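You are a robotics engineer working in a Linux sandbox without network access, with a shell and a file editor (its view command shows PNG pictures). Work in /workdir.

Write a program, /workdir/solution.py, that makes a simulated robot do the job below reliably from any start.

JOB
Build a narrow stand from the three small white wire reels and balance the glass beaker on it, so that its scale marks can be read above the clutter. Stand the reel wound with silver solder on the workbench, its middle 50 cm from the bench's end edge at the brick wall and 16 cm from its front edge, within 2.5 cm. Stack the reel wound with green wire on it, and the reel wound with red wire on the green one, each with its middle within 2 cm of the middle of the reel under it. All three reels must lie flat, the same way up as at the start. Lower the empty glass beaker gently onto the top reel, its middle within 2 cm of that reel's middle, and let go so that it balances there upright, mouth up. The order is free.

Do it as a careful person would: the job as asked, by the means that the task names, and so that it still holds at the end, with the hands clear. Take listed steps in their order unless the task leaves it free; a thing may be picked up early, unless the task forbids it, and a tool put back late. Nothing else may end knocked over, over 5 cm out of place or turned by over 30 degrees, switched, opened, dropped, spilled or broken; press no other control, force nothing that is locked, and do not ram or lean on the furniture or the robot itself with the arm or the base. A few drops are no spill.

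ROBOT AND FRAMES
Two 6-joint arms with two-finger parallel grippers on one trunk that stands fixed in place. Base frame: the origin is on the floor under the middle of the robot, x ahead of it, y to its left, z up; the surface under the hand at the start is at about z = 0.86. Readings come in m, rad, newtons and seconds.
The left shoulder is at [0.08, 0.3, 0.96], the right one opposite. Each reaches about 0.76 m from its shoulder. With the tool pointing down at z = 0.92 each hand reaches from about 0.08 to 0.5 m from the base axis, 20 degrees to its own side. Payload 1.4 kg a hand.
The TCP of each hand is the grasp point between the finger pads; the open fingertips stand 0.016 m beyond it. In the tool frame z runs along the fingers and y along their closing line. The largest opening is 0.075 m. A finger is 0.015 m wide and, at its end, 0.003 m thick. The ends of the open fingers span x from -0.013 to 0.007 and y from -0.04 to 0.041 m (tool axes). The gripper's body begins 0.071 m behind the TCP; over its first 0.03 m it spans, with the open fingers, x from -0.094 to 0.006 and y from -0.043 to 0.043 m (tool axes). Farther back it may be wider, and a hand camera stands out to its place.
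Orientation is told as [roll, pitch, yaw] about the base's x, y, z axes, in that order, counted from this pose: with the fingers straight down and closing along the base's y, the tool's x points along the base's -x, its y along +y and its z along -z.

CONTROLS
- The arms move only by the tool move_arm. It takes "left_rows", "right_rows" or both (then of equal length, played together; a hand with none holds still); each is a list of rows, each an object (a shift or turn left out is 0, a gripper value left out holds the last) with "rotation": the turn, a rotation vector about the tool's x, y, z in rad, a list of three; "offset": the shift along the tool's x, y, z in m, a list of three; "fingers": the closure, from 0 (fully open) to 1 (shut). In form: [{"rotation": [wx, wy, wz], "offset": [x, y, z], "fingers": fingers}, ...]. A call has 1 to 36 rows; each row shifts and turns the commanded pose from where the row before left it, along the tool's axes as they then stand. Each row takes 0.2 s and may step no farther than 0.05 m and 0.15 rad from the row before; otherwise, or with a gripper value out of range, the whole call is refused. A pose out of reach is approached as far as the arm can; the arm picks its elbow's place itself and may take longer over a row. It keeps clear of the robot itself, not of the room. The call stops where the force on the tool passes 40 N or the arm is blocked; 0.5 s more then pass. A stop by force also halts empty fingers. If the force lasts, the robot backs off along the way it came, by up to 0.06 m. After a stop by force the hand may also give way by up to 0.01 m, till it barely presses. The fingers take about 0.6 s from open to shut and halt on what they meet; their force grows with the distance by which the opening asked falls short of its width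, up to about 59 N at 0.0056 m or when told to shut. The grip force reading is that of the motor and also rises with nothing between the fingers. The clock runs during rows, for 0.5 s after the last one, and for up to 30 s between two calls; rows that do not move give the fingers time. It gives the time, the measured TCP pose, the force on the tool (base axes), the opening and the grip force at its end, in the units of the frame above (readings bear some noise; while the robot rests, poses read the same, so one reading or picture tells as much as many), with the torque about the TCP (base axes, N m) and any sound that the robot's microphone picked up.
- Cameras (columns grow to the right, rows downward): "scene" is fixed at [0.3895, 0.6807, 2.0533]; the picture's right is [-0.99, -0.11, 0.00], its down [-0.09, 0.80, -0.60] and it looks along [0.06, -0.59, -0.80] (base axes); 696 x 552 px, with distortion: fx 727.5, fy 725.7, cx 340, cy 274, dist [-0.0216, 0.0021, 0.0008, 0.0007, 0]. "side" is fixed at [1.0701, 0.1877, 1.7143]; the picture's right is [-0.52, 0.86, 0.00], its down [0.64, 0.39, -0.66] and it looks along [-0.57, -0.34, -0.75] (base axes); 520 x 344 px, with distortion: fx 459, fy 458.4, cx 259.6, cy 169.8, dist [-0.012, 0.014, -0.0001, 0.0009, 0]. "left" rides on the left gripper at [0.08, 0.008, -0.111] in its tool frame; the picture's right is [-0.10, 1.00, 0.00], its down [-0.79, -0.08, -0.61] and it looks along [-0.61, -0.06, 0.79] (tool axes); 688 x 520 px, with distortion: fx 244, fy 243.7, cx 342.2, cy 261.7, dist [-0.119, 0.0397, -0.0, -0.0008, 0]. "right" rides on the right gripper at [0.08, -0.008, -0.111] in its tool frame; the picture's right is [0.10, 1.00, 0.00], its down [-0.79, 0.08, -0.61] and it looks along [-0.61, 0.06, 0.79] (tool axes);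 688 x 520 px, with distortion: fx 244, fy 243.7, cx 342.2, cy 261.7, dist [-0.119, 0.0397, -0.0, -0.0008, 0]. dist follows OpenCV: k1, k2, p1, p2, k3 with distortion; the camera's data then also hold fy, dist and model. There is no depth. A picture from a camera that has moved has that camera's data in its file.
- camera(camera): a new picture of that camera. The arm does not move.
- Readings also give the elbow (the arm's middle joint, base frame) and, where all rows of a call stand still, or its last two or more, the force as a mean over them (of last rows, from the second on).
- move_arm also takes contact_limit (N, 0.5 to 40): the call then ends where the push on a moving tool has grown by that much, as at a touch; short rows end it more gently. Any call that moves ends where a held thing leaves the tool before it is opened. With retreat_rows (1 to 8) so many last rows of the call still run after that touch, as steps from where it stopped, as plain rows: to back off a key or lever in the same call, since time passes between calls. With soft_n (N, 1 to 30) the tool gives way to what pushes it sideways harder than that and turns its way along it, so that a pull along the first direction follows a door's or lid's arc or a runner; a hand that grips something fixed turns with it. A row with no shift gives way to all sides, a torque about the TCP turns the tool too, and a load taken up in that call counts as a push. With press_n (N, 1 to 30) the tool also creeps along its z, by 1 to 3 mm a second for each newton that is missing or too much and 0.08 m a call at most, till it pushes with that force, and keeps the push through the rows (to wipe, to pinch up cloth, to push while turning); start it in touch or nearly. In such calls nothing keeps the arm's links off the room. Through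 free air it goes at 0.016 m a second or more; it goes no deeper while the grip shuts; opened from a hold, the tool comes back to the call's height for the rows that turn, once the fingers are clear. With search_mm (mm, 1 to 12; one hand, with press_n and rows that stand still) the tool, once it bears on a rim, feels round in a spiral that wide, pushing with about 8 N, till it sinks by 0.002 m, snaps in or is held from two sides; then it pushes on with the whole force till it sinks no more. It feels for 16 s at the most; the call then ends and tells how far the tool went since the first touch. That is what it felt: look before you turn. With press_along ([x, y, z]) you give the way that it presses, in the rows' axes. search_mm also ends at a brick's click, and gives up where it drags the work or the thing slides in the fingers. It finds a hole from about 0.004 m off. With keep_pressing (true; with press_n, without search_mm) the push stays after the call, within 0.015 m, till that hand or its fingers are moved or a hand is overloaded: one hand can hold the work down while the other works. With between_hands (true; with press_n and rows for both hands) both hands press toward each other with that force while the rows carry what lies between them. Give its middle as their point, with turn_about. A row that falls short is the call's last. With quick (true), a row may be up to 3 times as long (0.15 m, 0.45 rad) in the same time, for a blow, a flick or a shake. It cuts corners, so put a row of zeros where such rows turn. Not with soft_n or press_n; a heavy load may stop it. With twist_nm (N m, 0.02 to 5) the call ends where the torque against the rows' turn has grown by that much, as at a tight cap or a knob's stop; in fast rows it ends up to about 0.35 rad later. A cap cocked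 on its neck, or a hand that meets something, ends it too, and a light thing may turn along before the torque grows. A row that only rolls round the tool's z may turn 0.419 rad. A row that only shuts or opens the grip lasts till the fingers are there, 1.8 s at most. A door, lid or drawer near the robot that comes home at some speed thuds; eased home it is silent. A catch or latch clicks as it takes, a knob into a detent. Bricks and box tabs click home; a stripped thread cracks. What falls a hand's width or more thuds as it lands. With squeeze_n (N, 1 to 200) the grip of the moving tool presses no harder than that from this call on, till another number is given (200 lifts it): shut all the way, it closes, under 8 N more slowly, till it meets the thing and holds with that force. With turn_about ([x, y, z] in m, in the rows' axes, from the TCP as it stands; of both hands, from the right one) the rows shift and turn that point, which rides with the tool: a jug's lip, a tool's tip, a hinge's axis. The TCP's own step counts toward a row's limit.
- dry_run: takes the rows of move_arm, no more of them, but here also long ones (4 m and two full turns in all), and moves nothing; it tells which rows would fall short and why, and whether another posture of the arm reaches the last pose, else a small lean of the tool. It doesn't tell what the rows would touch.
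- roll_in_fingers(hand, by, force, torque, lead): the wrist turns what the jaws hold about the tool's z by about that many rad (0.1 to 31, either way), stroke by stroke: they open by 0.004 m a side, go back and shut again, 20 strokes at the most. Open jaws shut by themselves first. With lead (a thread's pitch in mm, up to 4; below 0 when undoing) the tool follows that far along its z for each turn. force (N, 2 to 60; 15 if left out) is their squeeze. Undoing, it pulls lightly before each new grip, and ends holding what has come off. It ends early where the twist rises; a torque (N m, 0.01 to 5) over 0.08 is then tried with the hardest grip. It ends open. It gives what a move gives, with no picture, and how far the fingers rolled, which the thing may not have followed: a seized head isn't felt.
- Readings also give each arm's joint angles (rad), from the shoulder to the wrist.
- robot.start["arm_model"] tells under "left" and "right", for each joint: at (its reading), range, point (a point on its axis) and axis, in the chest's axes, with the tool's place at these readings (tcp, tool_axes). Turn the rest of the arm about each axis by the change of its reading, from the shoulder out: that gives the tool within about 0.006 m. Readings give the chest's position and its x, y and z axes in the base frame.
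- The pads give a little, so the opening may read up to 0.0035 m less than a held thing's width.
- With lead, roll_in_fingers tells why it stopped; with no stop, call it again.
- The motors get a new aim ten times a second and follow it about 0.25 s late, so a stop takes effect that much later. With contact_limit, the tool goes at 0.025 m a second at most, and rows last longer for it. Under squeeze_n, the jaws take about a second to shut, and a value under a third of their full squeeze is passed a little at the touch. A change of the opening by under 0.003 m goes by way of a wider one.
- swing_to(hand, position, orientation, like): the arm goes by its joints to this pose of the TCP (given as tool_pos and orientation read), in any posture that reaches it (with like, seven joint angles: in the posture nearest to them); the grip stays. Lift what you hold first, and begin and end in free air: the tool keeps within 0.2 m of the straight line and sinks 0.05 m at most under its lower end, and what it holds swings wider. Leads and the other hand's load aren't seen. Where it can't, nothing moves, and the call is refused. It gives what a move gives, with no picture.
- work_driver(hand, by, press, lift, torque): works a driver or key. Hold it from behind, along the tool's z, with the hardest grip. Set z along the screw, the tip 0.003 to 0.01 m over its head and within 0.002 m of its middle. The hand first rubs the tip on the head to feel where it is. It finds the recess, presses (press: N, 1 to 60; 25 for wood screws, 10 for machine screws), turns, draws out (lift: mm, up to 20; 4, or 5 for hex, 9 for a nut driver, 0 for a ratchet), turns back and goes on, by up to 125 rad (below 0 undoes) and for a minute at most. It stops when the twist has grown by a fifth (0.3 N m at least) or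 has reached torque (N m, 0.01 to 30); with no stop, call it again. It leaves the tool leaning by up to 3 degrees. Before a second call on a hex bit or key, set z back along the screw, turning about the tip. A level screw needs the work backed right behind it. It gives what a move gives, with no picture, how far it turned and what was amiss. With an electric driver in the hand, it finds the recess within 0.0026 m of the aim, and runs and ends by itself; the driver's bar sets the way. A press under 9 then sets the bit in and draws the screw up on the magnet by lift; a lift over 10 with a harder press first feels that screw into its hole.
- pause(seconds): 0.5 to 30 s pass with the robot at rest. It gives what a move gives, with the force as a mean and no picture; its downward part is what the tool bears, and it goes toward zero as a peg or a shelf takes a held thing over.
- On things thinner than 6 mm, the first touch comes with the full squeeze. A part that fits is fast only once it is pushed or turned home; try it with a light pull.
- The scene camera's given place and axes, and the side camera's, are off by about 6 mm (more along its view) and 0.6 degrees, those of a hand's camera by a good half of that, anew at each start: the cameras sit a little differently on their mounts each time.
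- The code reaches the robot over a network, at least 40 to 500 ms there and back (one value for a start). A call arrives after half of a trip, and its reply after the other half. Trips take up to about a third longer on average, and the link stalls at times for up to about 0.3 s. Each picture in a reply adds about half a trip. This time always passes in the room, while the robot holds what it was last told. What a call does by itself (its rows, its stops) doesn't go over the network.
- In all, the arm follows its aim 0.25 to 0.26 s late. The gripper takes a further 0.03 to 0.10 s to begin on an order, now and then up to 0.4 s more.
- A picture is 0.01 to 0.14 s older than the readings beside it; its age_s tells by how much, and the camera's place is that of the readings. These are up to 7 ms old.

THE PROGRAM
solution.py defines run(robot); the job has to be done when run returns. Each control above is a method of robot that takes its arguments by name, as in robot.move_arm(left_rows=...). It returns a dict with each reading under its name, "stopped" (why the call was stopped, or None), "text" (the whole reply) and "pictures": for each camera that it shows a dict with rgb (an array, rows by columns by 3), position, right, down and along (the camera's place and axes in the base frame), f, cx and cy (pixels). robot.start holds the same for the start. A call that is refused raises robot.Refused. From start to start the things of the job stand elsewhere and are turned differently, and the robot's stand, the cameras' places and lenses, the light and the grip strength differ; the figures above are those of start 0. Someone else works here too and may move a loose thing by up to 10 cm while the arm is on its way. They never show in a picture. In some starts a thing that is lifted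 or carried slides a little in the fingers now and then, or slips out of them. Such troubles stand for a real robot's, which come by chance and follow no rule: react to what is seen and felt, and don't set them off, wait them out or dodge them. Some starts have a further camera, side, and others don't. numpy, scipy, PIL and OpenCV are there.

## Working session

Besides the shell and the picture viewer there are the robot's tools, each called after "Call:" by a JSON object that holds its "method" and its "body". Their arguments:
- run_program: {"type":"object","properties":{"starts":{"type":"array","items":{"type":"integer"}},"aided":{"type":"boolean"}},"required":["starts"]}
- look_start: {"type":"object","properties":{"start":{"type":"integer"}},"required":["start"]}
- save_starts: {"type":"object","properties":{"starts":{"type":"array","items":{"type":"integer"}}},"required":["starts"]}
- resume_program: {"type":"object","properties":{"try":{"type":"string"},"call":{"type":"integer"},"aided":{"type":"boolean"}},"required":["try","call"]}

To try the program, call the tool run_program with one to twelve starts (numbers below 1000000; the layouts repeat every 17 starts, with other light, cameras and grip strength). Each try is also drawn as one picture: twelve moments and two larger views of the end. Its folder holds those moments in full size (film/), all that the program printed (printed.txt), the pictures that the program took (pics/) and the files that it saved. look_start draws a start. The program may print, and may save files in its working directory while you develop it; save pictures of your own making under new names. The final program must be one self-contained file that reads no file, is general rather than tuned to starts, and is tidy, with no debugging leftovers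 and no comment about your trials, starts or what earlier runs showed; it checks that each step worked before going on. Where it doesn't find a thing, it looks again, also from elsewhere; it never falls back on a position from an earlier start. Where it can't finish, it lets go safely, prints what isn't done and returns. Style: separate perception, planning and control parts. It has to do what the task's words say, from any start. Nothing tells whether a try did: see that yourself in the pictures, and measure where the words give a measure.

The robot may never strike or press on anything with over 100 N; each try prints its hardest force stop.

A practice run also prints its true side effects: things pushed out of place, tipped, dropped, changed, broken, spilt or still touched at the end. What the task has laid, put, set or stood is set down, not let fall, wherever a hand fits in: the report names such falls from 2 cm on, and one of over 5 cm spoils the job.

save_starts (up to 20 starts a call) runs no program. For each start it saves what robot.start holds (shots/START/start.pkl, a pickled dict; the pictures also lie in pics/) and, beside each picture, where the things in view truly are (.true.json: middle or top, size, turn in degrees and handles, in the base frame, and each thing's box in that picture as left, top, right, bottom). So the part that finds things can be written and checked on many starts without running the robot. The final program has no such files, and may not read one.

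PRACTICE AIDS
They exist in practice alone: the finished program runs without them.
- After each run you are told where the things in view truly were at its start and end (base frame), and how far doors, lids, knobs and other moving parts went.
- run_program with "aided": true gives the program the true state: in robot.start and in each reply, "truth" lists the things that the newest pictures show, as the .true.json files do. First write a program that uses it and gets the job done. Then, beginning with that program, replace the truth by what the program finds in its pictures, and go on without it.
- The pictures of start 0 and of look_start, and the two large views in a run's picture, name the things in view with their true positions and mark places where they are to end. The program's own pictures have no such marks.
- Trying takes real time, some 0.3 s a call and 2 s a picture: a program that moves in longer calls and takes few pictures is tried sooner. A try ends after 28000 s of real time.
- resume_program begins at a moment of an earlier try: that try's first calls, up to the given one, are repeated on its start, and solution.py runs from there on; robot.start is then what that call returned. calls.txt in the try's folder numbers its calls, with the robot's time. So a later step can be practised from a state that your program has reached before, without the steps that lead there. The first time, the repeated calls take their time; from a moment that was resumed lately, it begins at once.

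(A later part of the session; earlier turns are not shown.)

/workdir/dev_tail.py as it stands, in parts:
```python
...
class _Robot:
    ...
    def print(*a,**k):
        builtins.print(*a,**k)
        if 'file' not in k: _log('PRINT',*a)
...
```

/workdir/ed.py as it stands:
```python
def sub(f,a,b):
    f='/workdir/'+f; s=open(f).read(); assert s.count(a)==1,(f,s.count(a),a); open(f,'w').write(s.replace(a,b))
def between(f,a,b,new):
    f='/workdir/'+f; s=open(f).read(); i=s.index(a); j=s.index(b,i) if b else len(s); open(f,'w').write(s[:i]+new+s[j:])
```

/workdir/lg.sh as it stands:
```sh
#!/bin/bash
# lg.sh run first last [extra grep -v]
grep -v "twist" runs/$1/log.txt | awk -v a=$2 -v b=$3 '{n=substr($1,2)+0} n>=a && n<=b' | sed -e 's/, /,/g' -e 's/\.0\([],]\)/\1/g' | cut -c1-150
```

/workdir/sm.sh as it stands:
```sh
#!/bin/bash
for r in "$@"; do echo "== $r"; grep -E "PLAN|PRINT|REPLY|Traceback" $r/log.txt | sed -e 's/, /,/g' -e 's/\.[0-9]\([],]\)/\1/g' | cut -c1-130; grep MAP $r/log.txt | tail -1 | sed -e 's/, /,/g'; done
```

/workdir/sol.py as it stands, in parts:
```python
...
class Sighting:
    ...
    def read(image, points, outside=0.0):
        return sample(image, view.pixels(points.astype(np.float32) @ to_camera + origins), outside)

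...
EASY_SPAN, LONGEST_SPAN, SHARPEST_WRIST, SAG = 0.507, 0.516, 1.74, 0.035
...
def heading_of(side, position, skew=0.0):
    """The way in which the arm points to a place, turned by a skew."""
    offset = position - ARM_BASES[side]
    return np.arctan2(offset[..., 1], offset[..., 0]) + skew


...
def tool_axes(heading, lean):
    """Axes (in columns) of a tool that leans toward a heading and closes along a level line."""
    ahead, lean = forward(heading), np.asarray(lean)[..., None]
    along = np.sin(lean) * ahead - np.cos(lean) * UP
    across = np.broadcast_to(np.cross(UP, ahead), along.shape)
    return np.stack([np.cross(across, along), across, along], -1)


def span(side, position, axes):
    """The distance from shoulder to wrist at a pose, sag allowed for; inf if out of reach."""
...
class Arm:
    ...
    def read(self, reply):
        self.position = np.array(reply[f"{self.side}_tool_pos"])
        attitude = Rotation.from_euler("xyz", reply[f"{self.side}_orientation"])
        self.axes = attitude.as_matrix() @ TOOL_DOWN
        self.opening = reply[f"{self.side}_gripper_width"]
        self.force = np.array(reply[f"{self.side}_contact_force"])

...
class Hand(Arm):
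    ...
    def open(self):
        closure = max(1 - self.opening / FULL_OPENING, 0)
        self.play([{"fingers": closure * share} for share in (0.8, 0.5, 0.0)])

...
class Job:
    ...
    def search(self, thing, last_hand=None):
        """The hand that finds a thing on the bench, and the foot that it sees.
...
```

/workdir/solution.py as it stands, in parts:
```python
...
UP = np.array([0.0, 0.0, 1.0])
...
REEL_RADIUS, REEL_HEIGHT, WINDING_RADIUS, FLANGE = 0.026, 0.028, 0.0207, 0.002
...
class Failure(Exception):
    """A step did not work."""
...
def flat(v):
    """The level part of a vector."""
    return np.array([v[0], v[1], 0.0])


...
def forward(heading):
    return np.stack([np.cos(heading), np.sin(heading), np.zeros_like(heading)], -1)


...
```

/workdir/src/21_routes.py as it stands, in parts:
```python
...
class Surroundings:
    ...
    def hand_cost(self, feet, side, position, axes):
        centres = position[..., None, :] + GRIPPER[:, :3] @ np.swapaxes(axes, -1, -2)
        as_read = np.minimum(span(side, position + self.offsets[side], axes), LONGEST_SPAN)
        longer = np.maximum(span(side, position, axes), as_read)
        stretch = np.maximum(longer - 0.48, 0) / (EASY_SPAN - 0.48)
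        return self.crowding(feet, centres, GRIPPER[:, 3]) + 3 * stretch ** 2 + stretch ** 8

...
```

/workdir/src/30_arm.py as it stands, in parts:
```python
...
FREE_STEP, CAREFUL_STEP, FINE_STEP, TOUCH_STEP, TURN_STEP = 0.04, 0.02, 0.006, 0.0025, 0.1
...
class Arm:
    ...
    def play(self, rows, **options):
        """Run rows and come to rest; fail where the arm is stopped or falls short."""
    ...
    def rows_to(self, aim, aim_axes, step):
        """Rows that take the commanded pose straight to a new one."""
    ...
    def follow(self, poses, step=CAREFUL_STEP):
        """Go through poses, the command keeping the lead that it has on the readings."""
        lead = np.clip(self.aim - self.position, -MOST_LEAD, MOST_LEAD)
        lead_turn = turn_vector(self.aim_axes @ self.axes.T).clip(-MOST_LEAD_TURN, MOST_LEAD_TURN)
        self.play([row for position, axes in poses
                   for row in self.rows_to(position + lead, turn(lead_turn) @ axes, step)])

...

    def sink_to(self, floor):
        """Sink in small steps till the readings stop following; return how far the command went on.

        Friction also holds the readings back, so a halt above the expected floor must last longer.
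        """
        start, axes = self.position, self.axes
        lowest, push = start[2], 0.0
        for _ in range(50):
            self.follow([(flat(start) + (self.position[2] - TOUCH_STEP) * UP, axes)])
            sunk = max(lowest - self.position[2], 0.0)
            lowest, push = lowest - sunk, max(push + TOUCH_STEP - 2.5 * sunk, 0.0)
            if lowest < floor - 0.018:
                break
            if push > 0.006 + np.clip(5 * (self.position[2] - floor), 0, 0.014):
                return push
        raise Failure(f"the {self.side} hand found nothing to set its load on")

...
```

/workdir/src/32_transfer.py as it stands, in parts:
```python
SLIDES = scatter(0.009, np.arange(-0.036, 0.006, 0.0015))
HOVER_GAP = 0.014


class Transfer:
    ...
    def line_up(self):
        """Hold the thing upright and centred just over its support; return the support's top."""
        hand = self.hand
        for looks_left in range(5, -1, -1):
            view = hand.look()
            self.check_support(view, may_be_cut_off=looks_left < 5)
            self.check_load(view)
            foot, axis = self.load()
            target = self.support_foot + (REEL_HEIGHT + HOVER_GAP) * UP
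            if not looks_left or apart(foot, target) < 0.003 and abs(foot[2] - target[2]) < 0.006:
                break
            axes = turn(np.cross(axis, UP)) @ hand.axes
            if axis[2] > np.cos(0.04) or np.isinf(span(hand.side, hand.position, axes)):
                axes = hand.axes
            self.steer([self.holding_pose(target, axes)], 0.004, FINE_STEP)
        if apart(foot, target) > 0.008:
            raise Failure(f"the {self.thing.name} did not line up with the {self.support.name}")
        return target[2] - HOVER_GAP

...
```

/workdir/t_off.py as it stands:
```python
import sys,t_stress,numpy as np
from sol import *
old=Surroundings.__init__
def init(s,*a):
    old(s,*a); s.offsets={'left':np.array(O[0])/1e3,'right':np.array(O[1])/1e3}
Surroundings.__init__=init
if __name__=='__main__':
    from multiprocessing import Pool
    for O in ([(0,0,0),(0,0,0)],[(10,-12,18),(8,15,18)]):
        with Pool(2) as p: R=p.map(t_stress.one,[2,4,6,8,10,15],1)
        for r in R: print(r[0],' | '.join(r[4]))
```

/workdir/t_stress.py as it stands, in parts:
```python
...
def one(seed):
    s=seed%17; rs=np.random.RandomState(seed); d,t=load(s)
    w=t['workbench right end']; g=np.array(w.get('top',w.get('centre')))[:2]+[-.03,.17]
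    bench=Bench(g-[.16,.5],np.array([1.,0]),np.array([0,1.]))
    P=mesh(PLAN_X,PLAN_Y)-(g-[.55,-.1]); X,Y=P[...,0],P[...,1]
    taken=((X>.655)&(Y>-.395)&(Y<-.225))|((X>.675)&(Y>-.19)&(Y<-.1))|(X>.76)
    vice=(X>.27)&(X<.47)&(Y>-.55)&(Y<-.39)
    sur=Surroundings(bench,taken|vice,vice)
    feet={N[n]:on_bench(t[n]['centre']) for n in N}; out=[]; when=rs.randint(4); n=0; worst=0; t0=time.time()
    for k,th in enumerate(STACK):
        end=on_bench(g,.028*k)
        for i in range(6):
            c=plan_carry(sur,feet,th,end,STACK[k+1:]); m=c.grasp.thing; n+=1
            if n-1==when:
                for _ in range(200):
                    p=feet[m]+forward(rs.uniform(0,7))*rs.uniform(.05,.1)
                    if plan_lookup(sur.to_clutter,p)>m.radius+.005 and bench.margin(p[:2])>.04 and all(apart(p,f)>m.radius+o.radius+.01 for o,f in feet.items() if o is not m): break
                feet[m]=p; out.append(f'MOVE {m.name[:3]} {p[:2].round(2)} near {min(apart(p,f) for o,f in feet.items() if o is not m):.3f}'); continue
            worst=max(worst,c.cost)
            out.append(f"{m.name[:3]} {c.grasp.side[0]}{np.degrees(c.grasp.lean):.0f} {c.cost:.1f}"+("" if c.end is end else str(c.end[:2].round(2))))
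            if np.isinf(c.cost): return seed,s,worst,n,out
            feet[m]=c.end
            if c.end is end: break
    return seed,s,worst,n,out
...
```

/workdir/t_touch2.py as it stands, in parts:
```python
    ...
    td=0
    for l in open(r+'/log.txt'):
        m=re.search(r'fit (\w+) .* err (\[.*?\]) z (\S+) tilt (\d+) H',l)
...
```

Call:
{"method": "run_program", "body": {"starts": [125,108,132,127], "aided": true}}

```text
start 125: the program ran to its end; ended at 527 s after 338 calls; force stops 0; side effects: none; picture: runs/020_start125/film.png
truly, at the start (base frame, m): solder reel middle [0.638, -0.201, 0.874], turned -11.0 degrees; workbench right end top [0.63, -0.22, 0.86], turned -90.0 degrees; green wire reel middle [0.548, -0.217, 0.874], turned -44.0 degrees; red wire reel middle [0.548, 0.112, 0.874], turned -172.0 degrees; lab beaker middle [0.598, 0.256, 0.907], turned -145.0 degrees; vice jaw middle [0.395, -0.42, 0.93], slid to 0.0 (shut 0.0, open 0.08); vice screw bar middle [0.32, -0.42, 0.906], turned to 0.0 degrees (shut 0.0, open 200.0); parts scale tare button middle [0.729, -0.315, 0.879], slid to -0.0 (shut 0.0, open 0.002); control cable middle [0.767, 0.423, 0.863]; cell tester middle [0.765, -0.095, 0.871], turned -90.0 degrees; connector box middle [0.802, 0.341, 0.88], turned -85.0 degrees; hook down button middle [0.742, 0.52, 0.903], slid to -0.0 (shut 0.0, open 0.003); test button middle [0.785, -0.122, 0.884], slid to -0.0 (shut 0.0, open 0.003); copper wire coil middle [0.753, 0.082, 0.862], turned 90.0 degrees; brass wire coil middle [0.73, 0.044, 0.862], turned 130.0 degrees; hook up button middle [0.742, 0.55, 0.903], slid to -0.0 (shut 0.0, open 0.003)
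truly, at the end (base frame, m): solder reel middle [0.601, -0.049, 0.874], turned 1.0 degrees; workbench right end top [0.63, -0.22, 0.86], turned -90.0 degrees; green wire reel middle [0.602, -0.048, 0.902], turned -14.0 degrees; red wire reel middle [0.605, -0.05, 0.93], turned -177.0 degrees; lab beaker middle [0.608, -0.053, 0.991], turned -172.0 degrees; vice screw bar middle [0.32, -0.42, 0.906], turned to 0.0 degrees (shut 0.0, open 200.0); vice jaw middle [0.395, -0.42, 0.93], slid to 0.0 (shut 0.0, open 0.08)
truly, parts that move: vice jaw slides from 0 (shut) to 80 (open) mm: 0 at the start, 0 to 0 on the way, 0 at the end; vice screw bar turns from 0 (shut) to 200 (open) degrees: 0 at the start, 0 to 0 on the way, 0 at the end; parts scale tare button slides from 0 (shut) to 2 (open) mm: -0 at the start, -0 to -0 on the way, -0 at the end; hook down button slides from 0 (shut) to 3 (open) mm: -0 at the start, -0 to -0 on the way, -0 at the end; test button slides from 0 (shut) to 3 (open) mm: -0 at the start, -0 to -0 on the way, -0 at the end; hook up button slides from 0 (shut) to 3 (open) mm: -0 at the start, -0 to -0 on the way, -0 at the end; hoist line slides from -44 (shut) to 69 (open) mm: 0 at the start, 0 to 0 on the way, 0 at the end; crane hook turns from -100 (shut) to 100 (open) degrees: -0 at the start, -0 to -0 on the way, -0 at the end
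Looking again: the solder reel is no longer where it was.
Looking again: the right arm did not finish a move (out of reach).
Done: the three reels are stacked and the beaker stands on them.
calls 338 time 526.3 cpu 92

start 108: the program ran to its end; ended at 523 s after 365 calls; force stops 0; side effects: none; picture: runs/020_start108/film.png
truly, at the start (base frame, m): solder reel middle [0.638, -0.201, 0.874], turned -11.0 degrees; workbench right end top [0.63, -0.22, 0.86], turned -90.0 degrees; green wire reel middle [0.548, -0.217, 0.874], turned -44.0 degrees; red wire reel middle [0.548, 0.112, 0.874], turned -172.0 degrees; lab beaker middle [0.598, 0.256, 0.907], turned -145.0 degrees; vice jaw middle [0.395, -0.42, 0.93], slid to 0.0 (shut 0.0, open 0.08); vice screw bar middle [0.32, -0.42, 0.906], turned to 0.0 degrees (shut 0.0, open 200.0); parts scale tare button middle [0.729, -0.315, 0.879], slid to -0.0 (shut 0.0, open 0.002); control cable middle [0.767, 0.423, 0.863]; cell tester middle [0.765, -0.095, 0.871], turned -90.0 degrees; connector box middle [0.802, 0.341, 0.88], turned -85.0 degrees; hook down button middle [0.742, 0.52, 0.903], slid to -0.0 (shut 0.0, open 0.003); test button middle [0.785, -0.122, 0.884], slid to -0.0 (shut 0.0, open 0.003); copper wire coil middle [0.753, 0.082, 0.862], turned 90.0 degrees; brass wire coil middle [0.73, 0.044, 0.862], turned 130.0 degrees; hook up button middle [0.742, 0.55, 0.903], slid to -0.0 (shut 0.0, open 0.003)
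truly, at the end (base frame, m): solder reel middle [0.601, -0.057, 0.874], turned 20.0 degrees; workbench right end top [0.63, -0.22, 0.86], turned -90.0 degrees; green wire reel middle [0.602, -0.056, 0.902], turned -15.0 degrees; red wire reel middle [0.604, -0.057, 0.93], turned -178.0 degrees; lab beaker middle [0.615, -0.062, 0.991], turned 179.0 degrees; vice screw bar middle [0.32, -0.42, 0.906], turned to 0.0 degrees (shut 0.0, open 200.0); vice jaw middle [0.395, -0.42, 0.93], slid to 0.0 (shut 0.0, open 0.08)
truly, parts that move: vice jaw slides from 0 (shut) to 80 (open) mm: 0 at the start, 0 to 0 on the way, 0 at the end; vice screw bar turns from 0 (shut) to 200 (open) degrees: 0 at the start, 0 to 0 on the way, 0 at the end; parts scale tare button slides from 0 (shut) to 2 (open) mm: -0 at the start, -0 to -0 on the way, -0 at the end; hook down button slides from 0 (shut) to 3 (open) mm: -0 at the start, -0 to -0 on the way, -0 at the end; test button slides from 0 (shut) to 3 (open) mm: -0 at the start, -0 to -0 on the way, -0 at the end; hook up button slides from 0 (shut) to 3 (open) mm: -0 at the start, -0 to -0 on the way, -0 at the end; hoist line slides from -44 (shut) to 69 (open) mm: 0 at the start, 0 to 0 on the way, 0 at the end; crane hook turns from -100 (shut) to 100 (open) degrees: -0 at the start, -0 to -0 on the way, -0 at the end
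Looking again: the right hand found nothing to set its load on.
Done: the three reels are stacked and the beaker stands on them.
calls 365 time 521.7 cpu 77

start 132: the program ran to its end; ended at 409 s after 263 calls; force stops 0; side effects: none; picture: runs/020_start132/film.png
truly, at the start (base frame, m): solder reel middle [0.546, -0.272, 0.874], turned -135.0 degrees; workbench right end top [0.53, -0.27, 0.86], turned -90.0 degrees; green wire reel middle [0.423, -0.263, 0.874], turned -51.0 degrees; red wire reel middle [0.453, 0.067, 0.874], turned -95.0 degrees; lab beaker middle [0.499, 0.16, 0.907], turned -155.0 degrees; vice jaw middle [0.295, -0.47, 0.93], slid to 0.0 (shut 0.0, open 0.08); vice screw bar middle [0.22, -0.47, 0.906], turned to 0.0 degrees (shut 0.0, open 200.0); control cable middle [0.667, 0.373, 0.863]; hook down button middle [0.642, 0.47, 0.903], slid to -0.0 (shut 0.0, open 0.003); connector box middle [0.702, 0.291, 0.88], turned -85.0 degrees; hook up button middle [0.642, 0.5, 0.903], slid to -0.0 (shut 0.0, open 0.003); solder coil middle [0.723, 0.295, 0.917], turned -118.0 degrees; parts scale tare button middle [0.629, -0.365, 0.879], slid to -0.0 (shut 0.0, open 0.002); crane hook middle [0.723, 0.295, 0.937], turned to -0.0 degrees (shut -100.0, open 100.0); speed dial middle [0.677, 0.475, 0.907], turned to -0.0 degrees (shut -60.0, open 60.0); hoist line middle [0.723, 0.295, 0.963], slid to 0.0 (shut -0.044, open 0.069)
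truly, at the end (base frame, m): solder reel middle [0.504, -0.099, 0.874], turned -114.0 degrees; workbench right end top [0.53, -0.27, 0.86], turned -90.0 degrees; green wire reel middle [0.505, -0.095, 0.902], turned 25.0 degrees; red wire reel middle [0.505, -0.093, 0.93], turned -114.0 degrees; lab beaker middle [0.506, -0.094, 0.991], turned -177.0 degrees; vice jaw middle [0.295, -0.47, 0.93], slid to 0.0 (shut 0.0, open 0.08); vice screw bar middle [0.22, -0.47, 0.906], turned to 0.0 degrees (shut 0.0, open 200.0); parts scale tare button middle [0.629, -0.365, 0.879], slid to -0.0 (shut 0.0, open 0.002); hook down button middle [0.642, 0.47, 0.903], slid to -0.0 (shut 0.0, open 0.003); control cable middle [0.667, 0.373, 0.863]; hook up button middle [0.642, 0.5, 0.903], slid to -0.0 (shut 0.0, open 0.003); connector box middle [0.702, 0.291, 0.88], turned -85.0 degrees; speed dial middle [0.677, 0.475, 0.907], turned to -0.0 degrees (shut -60.0, open 60.0); solder coil middle [0.723, 0.295, 0.917], turned -118.0 degrees; test button middle [0.685, -0.172, 0.884], slid to -0.0 (shut 0.0, open 0.003); swing right button middle [0.642, 0.544, 0.903], slid to -0.0 (shut 0.0, open 0.003)
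truly, parts that move: vice jaw slides from 0 (shut) to 80 (open) mm: 0 at the start, 0 to 0 on the way, 0 at the end; vice screw bar turns from 0 (shut) to 200 (open) degrees: 0 at the start, 0 to 0 on the way, 0 at the end; hook down button slides from 0 (shut) to 3 (open) mm: -0 at the start, -0 to -0 on the way, -0 at the end; hook up button slides from 0 (shut) to 3 (open) mm: -0 at the start, -0 to -0 on the way, -0 at the end; parts scale tare button slides from 0 (shut) to 2 (open) mm: -0 at the start, -0 to -0 on the way, -0 at the end; crane hook turns from -100 (shut) to 100 (open) degrees: -0 at the start, -0 to -0 on the way, -0 at the end; speed dial turns from -60 (shut) to 60 (open) degrees: -0 at the start, -0 to -0 on the way, -0 at the end; hoist line slides from -44 (shut) to 69 (open) mm: 0 at the start, 0 to 0 on the way, 0 at the end
Looking again: the green reel is no longer where it was.
Done: the three reels are stacked and the beaker stands on them.
calls 263 time 407.5 cpu 71

start 127: the program ran to its end; ended at 337 s after 275 calls; force stops 0; side effects: none; picture: runs/020_start127/film.png
truly, at the start (base frame, m): solder reel middle [0.653, -0.293, 0.874], turned 30.0 degrees; workbench right end top [0.63, -0.27, 0.86], turned -90.0 degrees; green wire reel middle [0.545, -0.269, 0.874], turned 1.0 degrees; red wire reel middle [0.547, 0.084, 0.874], turned -172.0 degrees; lab beaker middle [0.588, 0.208, 0.907], turned 8.0 degrees; vice jaw middle [0.395, -0.47, 0.93], slid to 0.0 (shut 0.0, open 0.08); vice screw bar middle [0.32, -0.47, 0.906], turned to 0.0 degrees (shut 0.0, open 200.0); parts scale tare button middle [0.729, -0.365, 0.879], slid to -0.0 (shut 0.0, open 0.002); control cable middle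 [0.767, 0.373, 0.863]; hook down button middle [0.742, 0.47, 0.903], slid to -0.0 (shut 0.0, open 0.003); cell tester middle [0.765, -0.145, 0.871], turned -90.0 degrees; hook up button middle [0.742, 0.5, 0.903], slid to -0.0 (shut 0.0, open 0.003); test button middle [0.785, -0.172, 0.884], slid to -0.0 (shut 0.0, open 0.003); connector box middle [0.802, 0.291, 0.88], turned -85.0 degrees; parts scale middle [0.815, -0.31, 0.869], turned -90.0 degrees; speed dial middle [0.777, 0.475, 0.907], turned to -0.0 degrees (shut -60.0, open 60.0)
truly, at the end (base frame, m): solder reel middle [0.598, -0.099, 0.874], turned 49.0 degrees; workbench right end top [0.63, -0.27, 0.86], turned -90.0 degrees; green wire reel middle [0.601, -0.096, 0.902], turned 31.0 degrees; red wire reel middle [0.603, -0.098, 0.93], turned 165.0 degrees; lab beaker middle [0.602, -0.1, 0.991], turned -21.0 degrees; vice screw bar middle [0.32, -0.47, 0.906], turned to 0.0 degrees (shut 0.0, open 200.0); vice jaw middle [0.395, -0.47, 0.93], slid to 0.0 (shut 0.0, open 0.08)
truly, parts that move: vice jaw slides from 0 (shut) to 80 (open) mm: 0 at the start, 0 to 0 on the way, 0 at the end; vice screw bar turns from 0 (shut) to 200 (open) degrees: 0 at the start, 0 to 0 on the way, 0 at the end; parts scale tare button slides from 0 (shut) to 2 (open) mm: -0 at the start, -0 to -0 on the way, -0 at the end; hook down button slides from 0 (shut) to 3 (open) mm: -0 at the start, -0 to -0 on the way, -0 at the end; hook up button slides from 0 (shut) to 3 (open) mm: -0 at the start, -0 to -0 on the way, -0 at the end; test button slides from 0 (shut) to 3 (open) mm: -0 at the start, -0 to -0 on the way, -0 at the end; speed dial turns from -60 (shut) to 60 (open) degrees: -0 at the start, -0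 to -0 on the way, -0 at the end; hoist line slides from -44 (shut) to 69 (open) mm: 0 at the start, 0 to 0 on the way, 0 at the end
Looking again: the red reel is no longer where it was.
Done: the three reels are stacked and the beaker stands on them.
calls 275 time 336.8 cpu 60
```

```bash
cd /workdir && ./sm.sh runs/020_start125 runs/020_start108;  python3 t_dip.py 'runs/020*'
```

```text
== runs/020_start125
[30 57] PLAN solder reel right 46.0 [-15,0] [645,-203,860] [606,-49,860] 0.46
[38 78] PRINT Looking again: the solder reel is no longer where it was.
[44 89] PLAN solder reel right 46.0 [0,0] [617,-159,860] [606,-49,860] 0.24
[85 147] PLAN green reel right 46.0 [-15,0] [555,-219,860] [608,-51,888] 1.03
[143 226] PLAN red reel right 46.0 [0,0] [554,109,860] [608,-50,916] 3.03
[157 258] PRINT Looking again: the right arm did not finish a move (out of reach).
[165 274] PLAN red reel left 40.0 [0,0] [554,109,860] [534,9,860] 0.32
[216 355] PLAN red reel right 46.0 [-15,0] [536,12,860] [608,-50,916] 1.97
[267 426] PLAN beaker left 68.0 [0,0] [603,253,860] [611,-51,944] 0.77
[338 526] PRINT Done: the three reels are stacked and the beaker stands on them.
[338 526] MAP 4 [('bea',[7.8,-0.4]),('red',[8.3,-1.2]),('gre',[7.6,-2.5]),('sol',[6.0,-2.8])] off [[-7.4,3.6,12.3],[-2.3,15.1,15.6]] miss [2.6,3.0,3.7,3.3] true [[1.0,1.0],[3.0,-2.0],[3.0,-3.0]]
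== runs/020_start108
[28 53] PLAN solder reel right 46.0 [-15,0] [649,-202,860] [611,-49,860] 0.45
[77 126] PLAN green reel right 46.0 [-15,0] [559,-219,860] [611,-58,888] 1.06
[134 202] PLAN red reel right 46.0 [0,0] [557,109,860] [612,-58,916] 2.93
[169 250] PRINT Looking again: the right hand found nothing to set its load on.
[177 266] PLAN red reel left 40.0 [0,0] [564,114,860] [544,14,860] 0.21
[236 352] PLAN red reel right 46.0 [-15,0] [548,15,860] [612,-58,916] 1.28
[292 424] PLAN beaker left 68.0 [0,0] [605,253,860] [614,-58,944] 0.79
[365 522] PRINT Done: the three reels are stacked and the beaker stands on them.
[365 522] MAP 4 [('bea',[4.2,-1.1]),('red',[13.0,-3.9]),('gre',[10.5,-3.4]),('sol',[8.8,-2.8])] off [[-3.6,2.2,11.0],[-6.2,17.5,15.6]] miss [10.8,2.7,4.8,3.1] true [[1.0,1.0],[2.0,-1.0],[11.0,-5.0]]
reel low 24 [12. 13. 14. 19.]
reel c 20 [10. 14. 21. 27.]
reel l 8 [ 2.  3.  5. 10.]
 gap est - true [0.1 0.3 1.1 1.9 2.2] xy [1.1 1.7 1.9]
beaker low 11 [15. 15. 17. 20.]
beaker c 4 [24. 24. 24. 25.]
beaker l 8 [ 4.  4.  5. 10.]
 gap est - true [-3.  -2.5 -0.4  4.2  5.8] xy [ 4.  11.1 14.1]
```

```bash
cd /workdir && ./lg.sh 020_start108 138 169 | cut -c1-125; echo; ./lg.sh 020_start125 148 157 | cut -c1-125
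```

```text
[138 213]    fit red m0.85 d [2.2,14.4,-0.9] ax [-0.4,0.4] err [5,17.2,12] z 0.0 tilt 0 
[138 213] >close_in
[139 216]   mv r 5 [527.9,106.3,978.6] lead [2.6,5.2,-4.4] [-0.3,-0.1,0.4] F [-2.8,-2.7,0.3] w 75.0
[140 216]    fit red m0.92 d [-2.3,-0.7,5.1] ax [-0.2,-0.1] err [1.5,17.6,17.1] z 0.0 tilt 0 
[141 218]   mv r 3 [550,129.9,944.8] lead [-2.8,1,-16.6] [-1.7,1.2,0.1] F [-6,-5.1,-1.1] w 75.0
[142 219]   mv r 1 [540.2,122.9,901.1] lead [2.4,4.3,15.3] [0.9,-1.6,-0.2] F [8.5,7.1,-0.1] w 75.0
[143 220]   mv r 2 [548,128.9,950.6] lead [-0.3,1.6,-2.4] [-0.1,-0.1,-0.3] F [-4.9,-4.9,-1.3] w 75.0
[144 222]   mv r 1 [544,126.5,924.3] lead [1.1,1.3,11.9] [0.6,-0.8,-0.3] F [9.6,7.6,0.6] w 75.0
[145 223]   mv r 1 [545.3,125.9,938.8] lead [1.2,1.7,6.1] [0.5,-0.5,-0.2] F [-1.8,-1.5,-0.8] w 75.0
[146 223]    fit red m0.94 d [5.6,3.1,1.8] ax [-0.1,-0] err [6.7,20.6,18.8] z 0.0 tilt 0 
[147 225]   mv r 3 [555,134.3,913.2] lead [-0,-0.5,-7.7] [-0.6,0.7,-0.2] F [-6.9,-6.2,-0.9] w 75.0
[148 226]   mv r 1 [556.8,136.4,908.6] lead [-2.3,-4.2,-15.1] [-1.4,1.6,-0.4] F [-5,-4.6,0.5] w 75.0
[149 227]   mv r 1 [552.7,130.6,893.4] lead [-0.4,-2.2,-8.7] [-0.6,0.6,-0.3] F [6.6,5.8,3] w 75.0
[150 229]   mv r 1 [552.3,130.5,895.7] lead [1.9,-0.1,-4.7] [0.1,-0.2,-0.3] F [6,5.8,4.6] w 75.0
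[151 230]   mv r 1 [554.6,132.4,894.1] lead [1.9,0.1,1] [0.3,-0.4,-0.3] F [7.3,7,2.7] w 75.0
[152 231]   mv r 1 [555.7,134,899.2] lead [0.8,-1.2,1.5] [-0,0,-0.3] F [7.6,7.4,-0.5] w 75.0
[153 231]    fit red m0.88 d [-0.6,-1.8,-4] ax [0.7,0.3] err [6,18.8,14.8] z 0.0 tilt 0 
[154 233]   mv r 1 [554.2,131.1,896.2] lead [1.8,0.4,8.4] [0.8,-0.7,-0.2] F [10,9,1.4] w 75.0
[155 233]    fit red m0.90 d [0.9,0.2,4.5] ax [-0.6,-0.5] err [7.2,19.1,19.2] z 0.0 tilt 0 
[156 235]   mv r 1 [553.8,130.5,899.5] lead [2.3,0.2,8.8] [0.9,-0.6,-0.3] F [9,7.3,1.1] w 75.0
[157 235]    fit red m0.89 d [-0.2,-0.5,-0.2] ax [0,0.1] err [6.8,18.5,19] z 0.0 tilt 0 
[157 235] >take
[158 237]   mv r 1 [554.3,130,909.8] lead [1.8,0.7,-1.5] [0.1,-0.1,-0.2] F [-4.4,-3,0.1] w 50.3
[159 237]    fit red m0.40 d [0.7,0.2,-1.4] ax [-1.9,-0] err [6.5,18.7,5.6] z 12.0 tilt 1 
[159 237] >convey
[160 239] >put_back
[161 239]    fit red m0.29 d [-0,0,0] ax [0.7,0.7] err [10.7,23.7,10.5] z 17.0 tilt 0 F
[161 239]    fit red m0.54 d [-0.5,-0.5,5.2] ax [3.7,3.6] err [10.2,23.2,15.7] z 17.0 tilt 0 H
[161 239] >touch_down
[162 241]   mv r 1 [552.8,127.9,918.4] lead [-0.5,0,-5.5] [-0.3,0.3,0.1] F [-4.6,-4.1,-0.1] w 50.3
[163 242]   mv r 1 [552,128.4,915] lead [0.4,0.6,-4.6] [-0,0.1,0.1] F [-5.3,-3.7,-0.9] w 50.3
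[164 243]   mv r 1 [551.7,128.2,904.2] lead [1.7,1.3,3.7] [0.9,-0.8,0.1] F [-5.9,-4.9,-1.1] w 50.3
[165 244]   mv r 1 [551.9,127.5,881.9] lead [2.7,2.8,23.5] [2,-1.9,0.2] F [12.9,11,-0.7] w 50.3
[165 244] >withdraw
[166 246]   mv r 3 [555.4,131.1,900.2] lead [-0.8,-0.8,5.2] [0.3,0,0.3] F [7.7,5.3,0.9] w 75.0
[167 248]   mv r 2 [551.4,127.7,947.7] lead [-0.6,-0.7,-7.3] [-0.5,1,0.3] F [-7.3,-7,-1.9] w 75.0
[168 249]   mv r 1 [551.4,127.3,938] lead [-0.3,-0.2,-9.6] [-0.8,1,0.4] F [-3.9,-3.5,-0.3] w 75.0
[169 250]   mv r 3 [533,112.7,961.1] lead [-0.6,-1.5,14.5] [1.1,-1.4,0.9] F [13.5,11.2,2.1] w 75.0
[169 250] PRINT Looking again: the right hand found nothing to set its load on.
[169 250] >inspect_stack

[148 247]   mv r 5 [528.6,107.1,977.8] lead [0.3,3.9,-3.1] [-0.3,-0.4,0.5] F [-5.8,-4.3,-2.7] w 74.9
[149 247]    fit red m0.93 d [-2.6,0,3.9] ax [-0.4,-0.1] err [2.4,17.7,17.6] z 0.0 tilt 0 
[150 249]   mv r 3 [548.9,129.9,945.4] lead [-4,-0.3,-15.4] [-1.6,1.2,0.2] F [-10,-9.2,-1.4] w 74.9
[151 250]   mv r 1 [543.7,124.8,918.8] lead [-1.9,1.1,-0.8] [-0.2,0,0.2] F [2.2,2.1,1.3] w 74.9
[152 252]   mv r 1 [546.7,126.3,928] lead [-2.8,1,4.6] [0.3,-0.2,0.2] F [6.1,5.6,0.4] w 74.9
[153 252]    fit red m0.96 d [4.6,4.2,-1.6] ax [0.5,-0.1] err [6.2,21.8,15.7] z 0.0 tilt 0 
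[154 253]   mv r 1 [550.5,130.4,953] lead [-1.8,1.8,-9] [-0.8,1,0.1] F [-3.8,-4,0.5] w 74.9
[155 254] >put_back
[155 254] >withdraw
[156 256]   mv r 3 [550.5,130.4,953] lead [0,0,0.1] [0,0,0] F [-3.2,-3.3,0.6] w 74.9
[157 258]   mv r 3 [530.1,113,971.9] lead [1.6,0.9,31.2] [3,-3.1,0.4] F [11.5,10.3,1.7] w 74.9
[157 258] PRINT Looking again: the right arm did not finish a move (out of reach).
[157 258] >review
[157 258] >overview
```

```bash
cd /workdir && cat > t_span.py <<'E'
import glob,re,sys
from sol import *
R=[];S=[]
for r in sorted(glob.glob('runs/01[0-9]*')+glob.glob('runs/02*')):
    try: L=open(r+'/log.txt').read().splitlines()
    except: continue
    on=False
    for l in L:
        m=re.search(r'PLAN (\w+).* (left|right) (\S+) \[',l)
        if m: th,side,lean=m[1],m[2],np.radians(float(m[3]))
        if '>close_in' in l: on=True; prev=None; k=0
        if '>withdraw' in l: on=False
        m=re.search(r'mv \w (\d+) (\[.*?\]) lead (\[.*?\])',l)
        if on and m:
            p=np.array(eval(m[2]))/1e3; ld=eval(m[3])[2]; k+=1
            s=float(span(side,p,tool_axes(heading_of(side,p),lean)))
            if k>2: R.append((min(max(s,ps),.53),abs(ld-prev)))
            prev=ld; ps=s
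        if on and '>touch_down' in l and p[2]>.92: S.append((round(min(ps,.53),3),th[:3],side[0],round(np.degrees(lean))))
R=np.array(R)
for a,b in zip([0,.46,.48,.49,.5,.505,.51,.516],[.46,.48,.49,.5,.505,.51,.516,1]):
    A=R[(R[:,0]>=a)&(R[:,0]<b),1]; print(a,len(A),np.percentile(A,[50,90,99,100]).round(0))
print(sorted(S)[::-1][:25])
E
python3 t_span.py
```

```text
0 3992 [ 2.  9. 18. 22.]
0.46 1540 [ 2. 10. 18. 20.]
0.48 765 [ 2. 10. 19. 25.]
0.49 504 [ 2.  9. 18. 20.]
0.5 187 [ 2. 10. 15. 20.]
0.505 67 [ 2.  9. 15. 16.]
0.51 82 [ 2. 10. 13. 14.]
0.516 117 [ 5. 17. 49. 66.]
[(0.53, 'gre', 'r', 40), (0.53, 'bea', 'l', 68), (0.53, 'bea', 'l', 68), (0.516, 'bea', 'l', 68), (0.51, 'bea', 'l', 68), (0.51, 'bea', 'l', 68), (0.508, 'red', 'r', 46), (0.507, 'red', 'r', 46), (0.507, 'bea', 'l', 68), (0.506, 'red', 'r', 46), (0.506, 'bea', 'l', 68), (0.505, 'red', 'r', 46), (0.503, 'red', 'r', 46), (0.503, 'red', 'r', 46), (0.503, 'red', 'r', 46), (0.501, 'red', 'r', 46), (0.501, 'bea', 'l', 68), (0.5, 'bea', 'l', 63), (0.499, 'red', 'r', 46), (0.498, 'gre', 'r', 40), (0.498, 'bea', 'l', 68), (0.498, 'bea', 'l', 63), (0.498, 'bea', 'l', 63), (0.497, 'red', 'r', 46), (0.497, 'bea', 'l', 63)]
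```

```bash
cd /workdir && python3 - <<'E'
from ed import *
sub('src/21_routes.py','''        as_read = np.minimum(span(side, position + self.offsets[side], axes), LONGEST_SPAN)
        longer = np.maximum(span(side, position, axes), as_read)
''','''        as_read = span(side, position + self.offsets[side], axes)
        longer = np.maximum(span(side, position, axes), np.minimum(as_read, LONGEST_SPAN + 0.004))
''')
sub('t_off.py','([(0,0,0),(0,0,0)],[(10,-12,18),(8,15,18)])','([(2,1,11),(2,15,16)],[(10,-12,18),(8,15,18)])')
sub('t_stress.py','when=rs.randint(4)','when=rs.randint(4) if seed>=17 else 99')
E
./build.sh; export OMP_NUM_THREADS=1 OPENBLAS_NUM_THREADS=1; python3 t_off.py; grep -h "MAP 4" runs/01[3789]*/log.txt runs/02*/log.txt | grep -o "off \[\[.*\]\] miss" | python3 -c "
import sys,numpy as np
A=np.array([eval(l[4:-6]) for l in sys.stdin]); print(A.mean(0).round(),A.std(0).round())"
```

```text
2 sol r40 0.2 | gre r46 0.8 | red l40 0.2[ 0.54 -0.01] | red r46 1.0 | bea l68 1.0
4 sol r46 0.4 | gre r40 0.9 | red r46 1.0 | bea l68 0.3[ 0.59 -0.  ] | bea r58 0.7
6 sol r46 0.5 | gre r46 0.9 | red l40 0.3[0.53 0.01] | red r46 1.7 | bea l68 0.8
8 sol r40 0.7 | gre r46 0.9 | red r46 1.5 | bea l68 1.0
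10 sol r46 0.7 | gre r46 1.0 | red l40 0.2[ 0.53 -0.  ] | red r46 1.0 | bea l68 1.0
15 sol r46 0.3 | gre r46 0.9 | red l40 0.2[0.53 0.05] | red r46 1.2 | bea l68 0.8
2 sol r46 0.3 | gre r46 0.8 | red l46 0.2[ 0.54 -0.01] | red r46 1.0 | bea l58 0.2[0.56 0.04] | bea r58 0.7
4 sol r46 0.4 | gre r40 0.9 | red r46 1.0 | bea l68 0.4[ 0.59 -0.  ] | bea r58 0.7
6 sol r46 0.5 | gre r46 1.0 | red l40 0.3[0.53 0.01] | red r46 2.4 | bea l68 0.9
8 sol r40 0.9 | gre r46 0.9 | red r46 2.1 | bea l52 0.2[0.55 0.03] | bea r58 0.6
10 sol r46 1.0 | gre r46 1.0 | red l40 0.2[ 0.53 -0.  ] | red r46 1.0 | bea l63 0.2[0.59 0.04] | bea r58 0.6
15 sol r46 0.3 | gre r46 1.0 | red l40 0.2[0.53 0.05] | red r46 1.9 | bea l68 0.8
[[-1.  1. -1.]
 [-3. 10.  7.]] [[ 4.  4. 11.]
 [ 4.  4.  7.]]
```

```bash
cd /workdir && ./lg.sh 020_start108 303 362 | grep -v " mv " | cut -c1-105; ./lg.sh 020_start108 310 322 | grep " mv " | head -5
```

```text
[304 443]    fit bea m0.63 d [3.4,1.1,0.4] ax [0.3,0.3] err [-0.9,0,10.8] z 0.0 tilt 0 
[306 445]    fit bea m0.63 d [-0.1,0.7,0.3] ax [-0.2,-0.2] err [-0.6,1.1,11] z 0.0 tilt 0 
[306 445] >take
[308 447]    fit bea m0.60 d [-0.4,-0.8,1.5] ax [2,-1] err [-1.2,2.1,12.5] z 0.0 tilt 0 
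[308 447] >convey
[312 451]    fit bea m0.40 d [0,-0,0] ax [2.6,-1] err [-1.2,2,15.1] z 13.0 tilt 1 F
[312 451]    fit bea m0.63 d [-0,0.1,-3.7] ax [2.9,-0.9] err [-1.2,2,11.4] z 13.0 tilt 1 H
[315 456]    fit bea m0.51 d [-0,0,-0] ax [1.4,-1.3] err [-1.3,-2.3,9.9] z 25.0 tilt 1 F
[315 456]    fit bea m0.63 d [3.9,-1,-2.7] ax [2.7,-1.4] err [2.7,-3.2,7.2] z 25.0 tilt 1 H
[318 460]    fit bea m0.58 d [-0,-0,-0] ax [1.5,-1.4] err [-1.2,-3,10] z 24.0 tilt 1 F
[318 460]    fit bea m0.60 d [-0.9,0.4,2.2] ax [-1,0.4] err [-2.2,-2.6,12.2] z 24.0 tilt 1 H
[320 463]    fit bea m0.52 d [0,0,0] ax [3.2,-2.5] err [-3.5,-3.5,12.6] z 17.0 tilt 2 F
[320 463]    fit bea m0.63 d [4,-2.2,-3.7] ax [5,-3.2] err [0.4,-5.7,9] z 17.0 tilt 2 H
[322 465]    fit bea m0.46 d [-0,0,-0] ax [1.8,-1.8] err [-2,-3,12.7] z 107.0 tilt 1 F
[322 465]    fit bea m0.54 d [4.6,-2.6,-3.8] ax [3.6,-2.3] err [2.6,-5.6,8.9] z 107.0 tilt 1 H
[325 470]    fit bea m0.45 d [-0,0,-0] ax [1.5,-2] err [-2.2,-3.7,13] z 108.0 tilt 1 F
[325 470]    fit bea m0.51 d [-1.4,1,2.3] ax [-0.4,-0.2] err [-3.6,-2.7,15.3] z 108.0 tilt 1 H
[325 470] >line_up
[326 470]    fit red m0.87 d [-0.3,2.3,6.5] ax [0.1,0.7] err [1.4,-9.8,12.1] z 56.0 tilt 0 
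[326 470]    fit bea m0.46 d [-0,0,-0] ax [1.3,-2.7] err [-1.9,-2.5,13.1] z 108.0 tilt 1 F
[326 470]    fit bea m0.52 d [-1.5,1,2.3] ax [-0.3,-0.7] err [-3.4,-1.5,15.4] z 108.0 tilt 1 H
[331 477]    fit red m0.76 d [0.9,5.9,2.9] ax [0.1,0.2] err [2.6,-2.4,14.8] z 56.0 tilt 0 
[331 477]    fit bea m0.48 d [-0,0,-0] ax [0.3,-0.5] err [0.1,-1.3,14.6] z 93.0 tilt 2 F
[331 477]    fit bea m0.52 d [-1.3,0.9,1] ax [-0.1,0.2] err [-1.2,-0.4,15.6] z 93.0 tilt 2 H
[334 480]    fit red m0.76 d [-0.1,0.3,0.7] ax [-0.1,-0.1] err [2.7,-1.7,15.5] z 56.0 tilt 0 
[334 480]    fit bea m0.52 d [-0,0,-0] ax [0.4,-0.2] err [-0.3,-1.3,15.3] z 97.0 tilt 2 F
[334 480]    fit bea m0.56 d [-0.9,0.6,0.6] ax [0.3,0.3] err [-1.2,-0.7,15.9] z 97.0 tilt 2 H
[334 480] >touch_down
[354 506] >withdraw
[357 511] >inspect_stack
[360 514]    fit red m0.86 d [-1.7,-13.3,-5.3] ax [-0.3,1] err [0.6,-13.9,5.7] z 56.0 tilt 0 
[360 514]    fit gre m0.82 d [-3.6,1.5,-0] ax [-0,0] err [-1.8,-10.5,4.1] z 28.0 tilt 0 L
[360 514]    fit sol m0.65 d [-1.9,-0.4,0] ax [0,-0] err [-2.7,-9.9,4.1] z 0.0 tilt 0 L
[360 514]    fit bea m0.42 d [15.6,-7.9,-0] ax [-0,-0] err [4.4,-13.9,4.1] z 84.0 tilt 0 L
[362 518]    fit red m0.82 d [-3.5,-16.3,-13] ax [0.8,1.2] err [-1.2,-16.9,-2] z 56.0 tilt 0 
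[362 518]    fit gre m0.83 d [-4.5,1.5,0] ax [0,0] err [-1.4,-12.7,-1.2] z 28.0 tilt 0 L
[362 518]    fit sol m0.67 d [-2.7,-0.5,0] ax [0,-0] err [-3.1,-12.2,-1.2] z 0.0 tilt 0 L
[362 518]    fit bea m0.54 d [2.2,-2.2,0] ax [0,0] err [-7.7,-10.5,-1.2] z 84.0 tilt 0 L
[362 518] >review
[362 518] >overview
[310 450]   mv l 1 [599.1,256.2,952.2] lead [4.9,1.7,20.8] [-0.2,-2.8,0.1] F [6.1,0,-2.9] w 69.5
[311 451]   mv l 1 [602,257.3,956.1] lead [5.9,0.3,23.6] [-0.1,-3.6,0.1] F [2,-0.5,-3.4] w 69.5
[313 454]   mv l 7 [601.8,195.5,974.6] lead [5.5,-1.5,11] [-0.3,-1.9,-0] F [-0.6,0.6,0.5] w 69.5
[314 456]   mv l 1 [602,194.6,966.5] lead [5.4,-2.7,7.1] [-0.3,-1.2,-0.2] F [-4.5,2.2,-2.1] w 69.5
[316 459]   mv l 8 [602.3,110.3,973.4] lead [2.9,-2.7,6.2] [-0.4,-1.2,-0.2] F [-5,3.2,-1.1] w 69.5
```

```bash
cd /workdir && ./lg.sh 020_start108 333 357 | grep " mv " | cut -c1-105; for r in runs/01[3789]* runs/02*; do awk '/PLAN beaker/{b=1} /PLAN (red|green|solder)/{b=0} />convey/{if(b)c=1} / mv /{if(c){printf "%s%s ",$4,$NF; c=0}}' $r/log.txt | sed "s|^|$(basename $r | cut -c10-):|"; done; echo; tail -2 runs/020_start108/calls.txt | cut -c1-300
```

```text
[333 480]   mv l 1 [607.1,-58.5,1044.2] lead [0.3,1.1,23.8] [-1.7,-2.3,-0.1] F [4.8,-3.6,-0.1] w 69.5
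[335 482]   mv l 1 [607,-57.6,1041.3] lead [0.4,0.2,24.2] [-1.8,-2.5,-0.2] F [7,-4.8,0.8] w 69.5
[336 484]   mv l 1 [607.4,-57.8,1041.5] lead [1.1,-0.7,21.5] [-1.7,-2.6,-0.2] F [0.5,-0.8,-1.5] w 69.5
[337 485]   mv l 1 [607.4,-58.7,1043] lead [1.7,-0.6,17.5] [-1.4,-2.3,-0.2] F [8.9,-5,1.6] w 69.5
[338 486]   mv l 1 [607.4,-58.5,1042.3] lead [2.4,-0.8,15.7] [-1.3,-2.1,-0.2] F [-0.4,-0.9,-0.6] w 69.5
[339 487]   mv l 1 [607.6,-58.3,1042.1] lead [2.9,-1.2,13.4] [-1.2,-1.8,-0.2] F [-0.3,0.4,-1.7] w 69.5
[340 488]   mv l 1 [607.5,-57.8,1042.3] lead [3.4,-2,10.7] [-1.2,-1.7,-0.3] F [-1.1,-0.5,-0.8] w 69.5
[341 489]   mv l 1 [607.6,-58,1042] lead [3.9,-2.7,8.5] [-1.2,-1.5,-0.3] F [-3.1,1.7,-1.7] w 69.5
[342 491]   mv l 1 [607.9,-58.6,1041.2] lead [4.1,-2.7,6.8] [-1.2,-1.3,-0.3] F [-2.3,2.2,-0.5] w 69.5
[343 492]   mv l 1 [608.3,-58.7,1041.3] lead [3.8,-2.7,4.2] [-0.8,-1.3,-0.3] F [-3,0.8,-0.5] w 69.5
[344 493]   mv l 1 [608.2,-59.1,1039.4] lead [3.7,-2.3,3.6] [-0.6,-1.4,-0.4] F [-5.2,3.7,-1.2] w 69.5
[345 494]   mv l 1 [609.2,-59.6,1040.1] lead [2.6,-1.3,0.4] [-0.4,-0.8,-0.1] F [0.5,-0.3,0.6] w 69.5
[346 497]   mv l 10 [610,-59.5,1048] lead [1.8,-1.4,4.6] [-0.5,-1,-0.1] F [-6.2,4.3,-3] w 69.5
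[347 498]   mv l 1 [610,-59.6,1048] lead [1.8,-1.3,2.1] [-0.5,-1,-0.1] F [-0.4,0.7,0.7] w 69.5
[348 499]   mv l 1 [609.6,-59.4,1044.8] lead [2.2,-1.4,2.8] [-0.6,-1.2,-0.1] F [0.9,-1.2,0.9] w 69.5
[349 501]   mv l 1 [609.7,-59.4,1039.6] lead [2.5,-1.5,5.5] [-0.8,-1.5,-0.1] F [2,-2.5,0.7] w 69.5
[350 502]   mv l 1 [610.3,-59.8,1037.2] lead [2.2,-1.2,5.4] [-0.8,-1.5,-0.1] F [1.5,-1.2,2] w 69.5
[351 503]   mv l 1 [610,-59.3,1030.8] lead [2.2,-1.4,9.3] [-1,-1.7,-0.2] F [1.6,-1.5,0.7] w 69.5
[352 504]   mv l 1 [610.8,-59.6,1031.4] lead [1.4,-1.3,6.2] [-1,-1.7,-0.2] F [1.5,-1.3,1.5] w 69.5
[353 505]   mv l 1 [612.7,-60.8,1030.6] lead [-1.3,-0,4.5] [-0.4,-0.8,-0.3] F [4.8,-3.3,1.8] w 69.5
[354 506]   mv l 1 [612.3,-61.1,1030.6] lead [-3.6,1.6,2] [0.2,0.2,-0] F [6.5,-5.1,2.1] w 69.5
[355 508]   mv l 3 [611.1,-60.7,1027.7] lead [-2.4,1.2,4.9] [-0.1,-0.1,-0.1] F [1,-2.1,-0.6] w 75.0
[356 510]   mv l 4 [564,-30.6,1026.7] lead [-1.4,1.2,5.9] [-0.6,-0.8,-0.1] F [5.2,-4.6,0.4] w 75.0
[357 511]   mv l 3 [561.9,-27.4,1067.1] lead [-2.4,0.8,11.5] [-0.3,-0.8,-0] F [0.2,-0.1,-2.4] w 75.0
100:l68.7 l70.1 101:r68.6 r68.6 102:l68.0 r69.1 103:l69.6 l68.8 104:l69.9 r67.8 105:l69.4 r69.7 106:l68.0 r70.3 107:r70.7 108:l68.8 l67.8 r69.3 l70.9 l68.0 109:r68.2 100:l68.7 102:l67.7 108:l68.2 110:l68.0 111:r68.6 112:l69.6 113:l70.7 114:l69.8 115:l67.5 116:r69.4 117:l68.9 118:l69.5 l69.7 119:l67.9 120:l69.9 l69.9 121:l70.3 122:l69.5 123:l68.5 l69.4 r70.1 124:l67.7 125:l69.0 126:l69.4 127:l67.9 128:r69.5 129:l69.9 130:l71.6 131:l69.8 132:l67.5 133:r69.5 108:l69.5 125:l69.0 127:l67.9 132:l67.8 
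364 522.0 s camera
365 522.4 s camera
```

```bash
cd /workdir && python3 - <<'E'
from ed import *
between('src/30_arm.py','    def sink_to(self, floor):',None,'''    def sink_to(self, place, axes):
        """Sink in small steps till the readings stop following; return how far the command went on.

        Friction also holds the readings back, so a halt above the expected place must last longer.
        """
        lowest, push = self.position[2], 0.0
        for _ in range(50):
            self.follow([(flat(place) + (self.position[2] - TOUCH_STEP) * UP, axes)])
            sunk = max(lowest - self.position[2], 0.0)
            lowest, push = lowest - sunk, max(push + TOUCH_STEP - 2.5 * sunk, 0.0)
            if lowest < place[2] - 0.018:
                break
            if push > 0.006 + np.clip(4 * (self.position[2] - place[2]), 0, 0.026):
                return push
        raise Failure(f"the {self.side} hand found nothing to set its load on")

    def touch_down(self, gap):
        """Set the load on what lies a gap below it and ease the push, without lifting it again."""
        place, axes = self.position - gap * UP, self.axes
        push = self.sink_to(place, axes)
        place[2], eased = self.position[2], self.aim + 0.6 * push * UP
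        rest = (eased, self.aim_axes) if eased[2] > place[2] else (self.position, self.axes)
        self.play(self.rows_to(*rest, TOUCH_STEP / 2))
        if self.position[2] > place[2] + 0.0015:
            self.sink_to(place, axes)


''')
f='src/32_transfer.py'
sub(f,'HOVER_GAP = 0.014\n','HOVER_GAP = 0.014\nTOUCH_DRIFT = 0.002  # how far the soft arm gives outward as its load comes to bear\n')
sub(f,'''            target = self.support_foot + (REEL_HEIGHT + HOVER_GAP) * UP
''','''            target = (self.support_foot + (REEL_HEIGHT + HOVER_GAP) * UP
                      - TOUCH_DRIFT * forward(heading_of(hand.side, foot)))
''')
E
./build.sh final && python3 -c "import solution" && python3 t_unused.py; awk 'length($0)>100 {print FILENAME":"FNR}' solution.py; tail -c 400 solution.py | cat -A | tail -4; grep -nE "^$" -A2 solution.py | awk -F'[-:]' '{ if ($2=="" && NF==2) {c++; if (c>2) print "3 blank at " $1} else c=0 }' | head; grep -niE "truth|debug|trial|start [0-9]|open\(|pickle" solution.py; cp -r src src_v021; md5sum solution.py
```

```text
[('_', 485)]
            try:$
                hand.park()$
            except Failure as stuck:$
                print(f"Not parked: {stuck}.")$
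1273:    def open(self):
1468:        hand.open()
eaa57b523427d8066803b2fbde8b9fa3  solution.py
```

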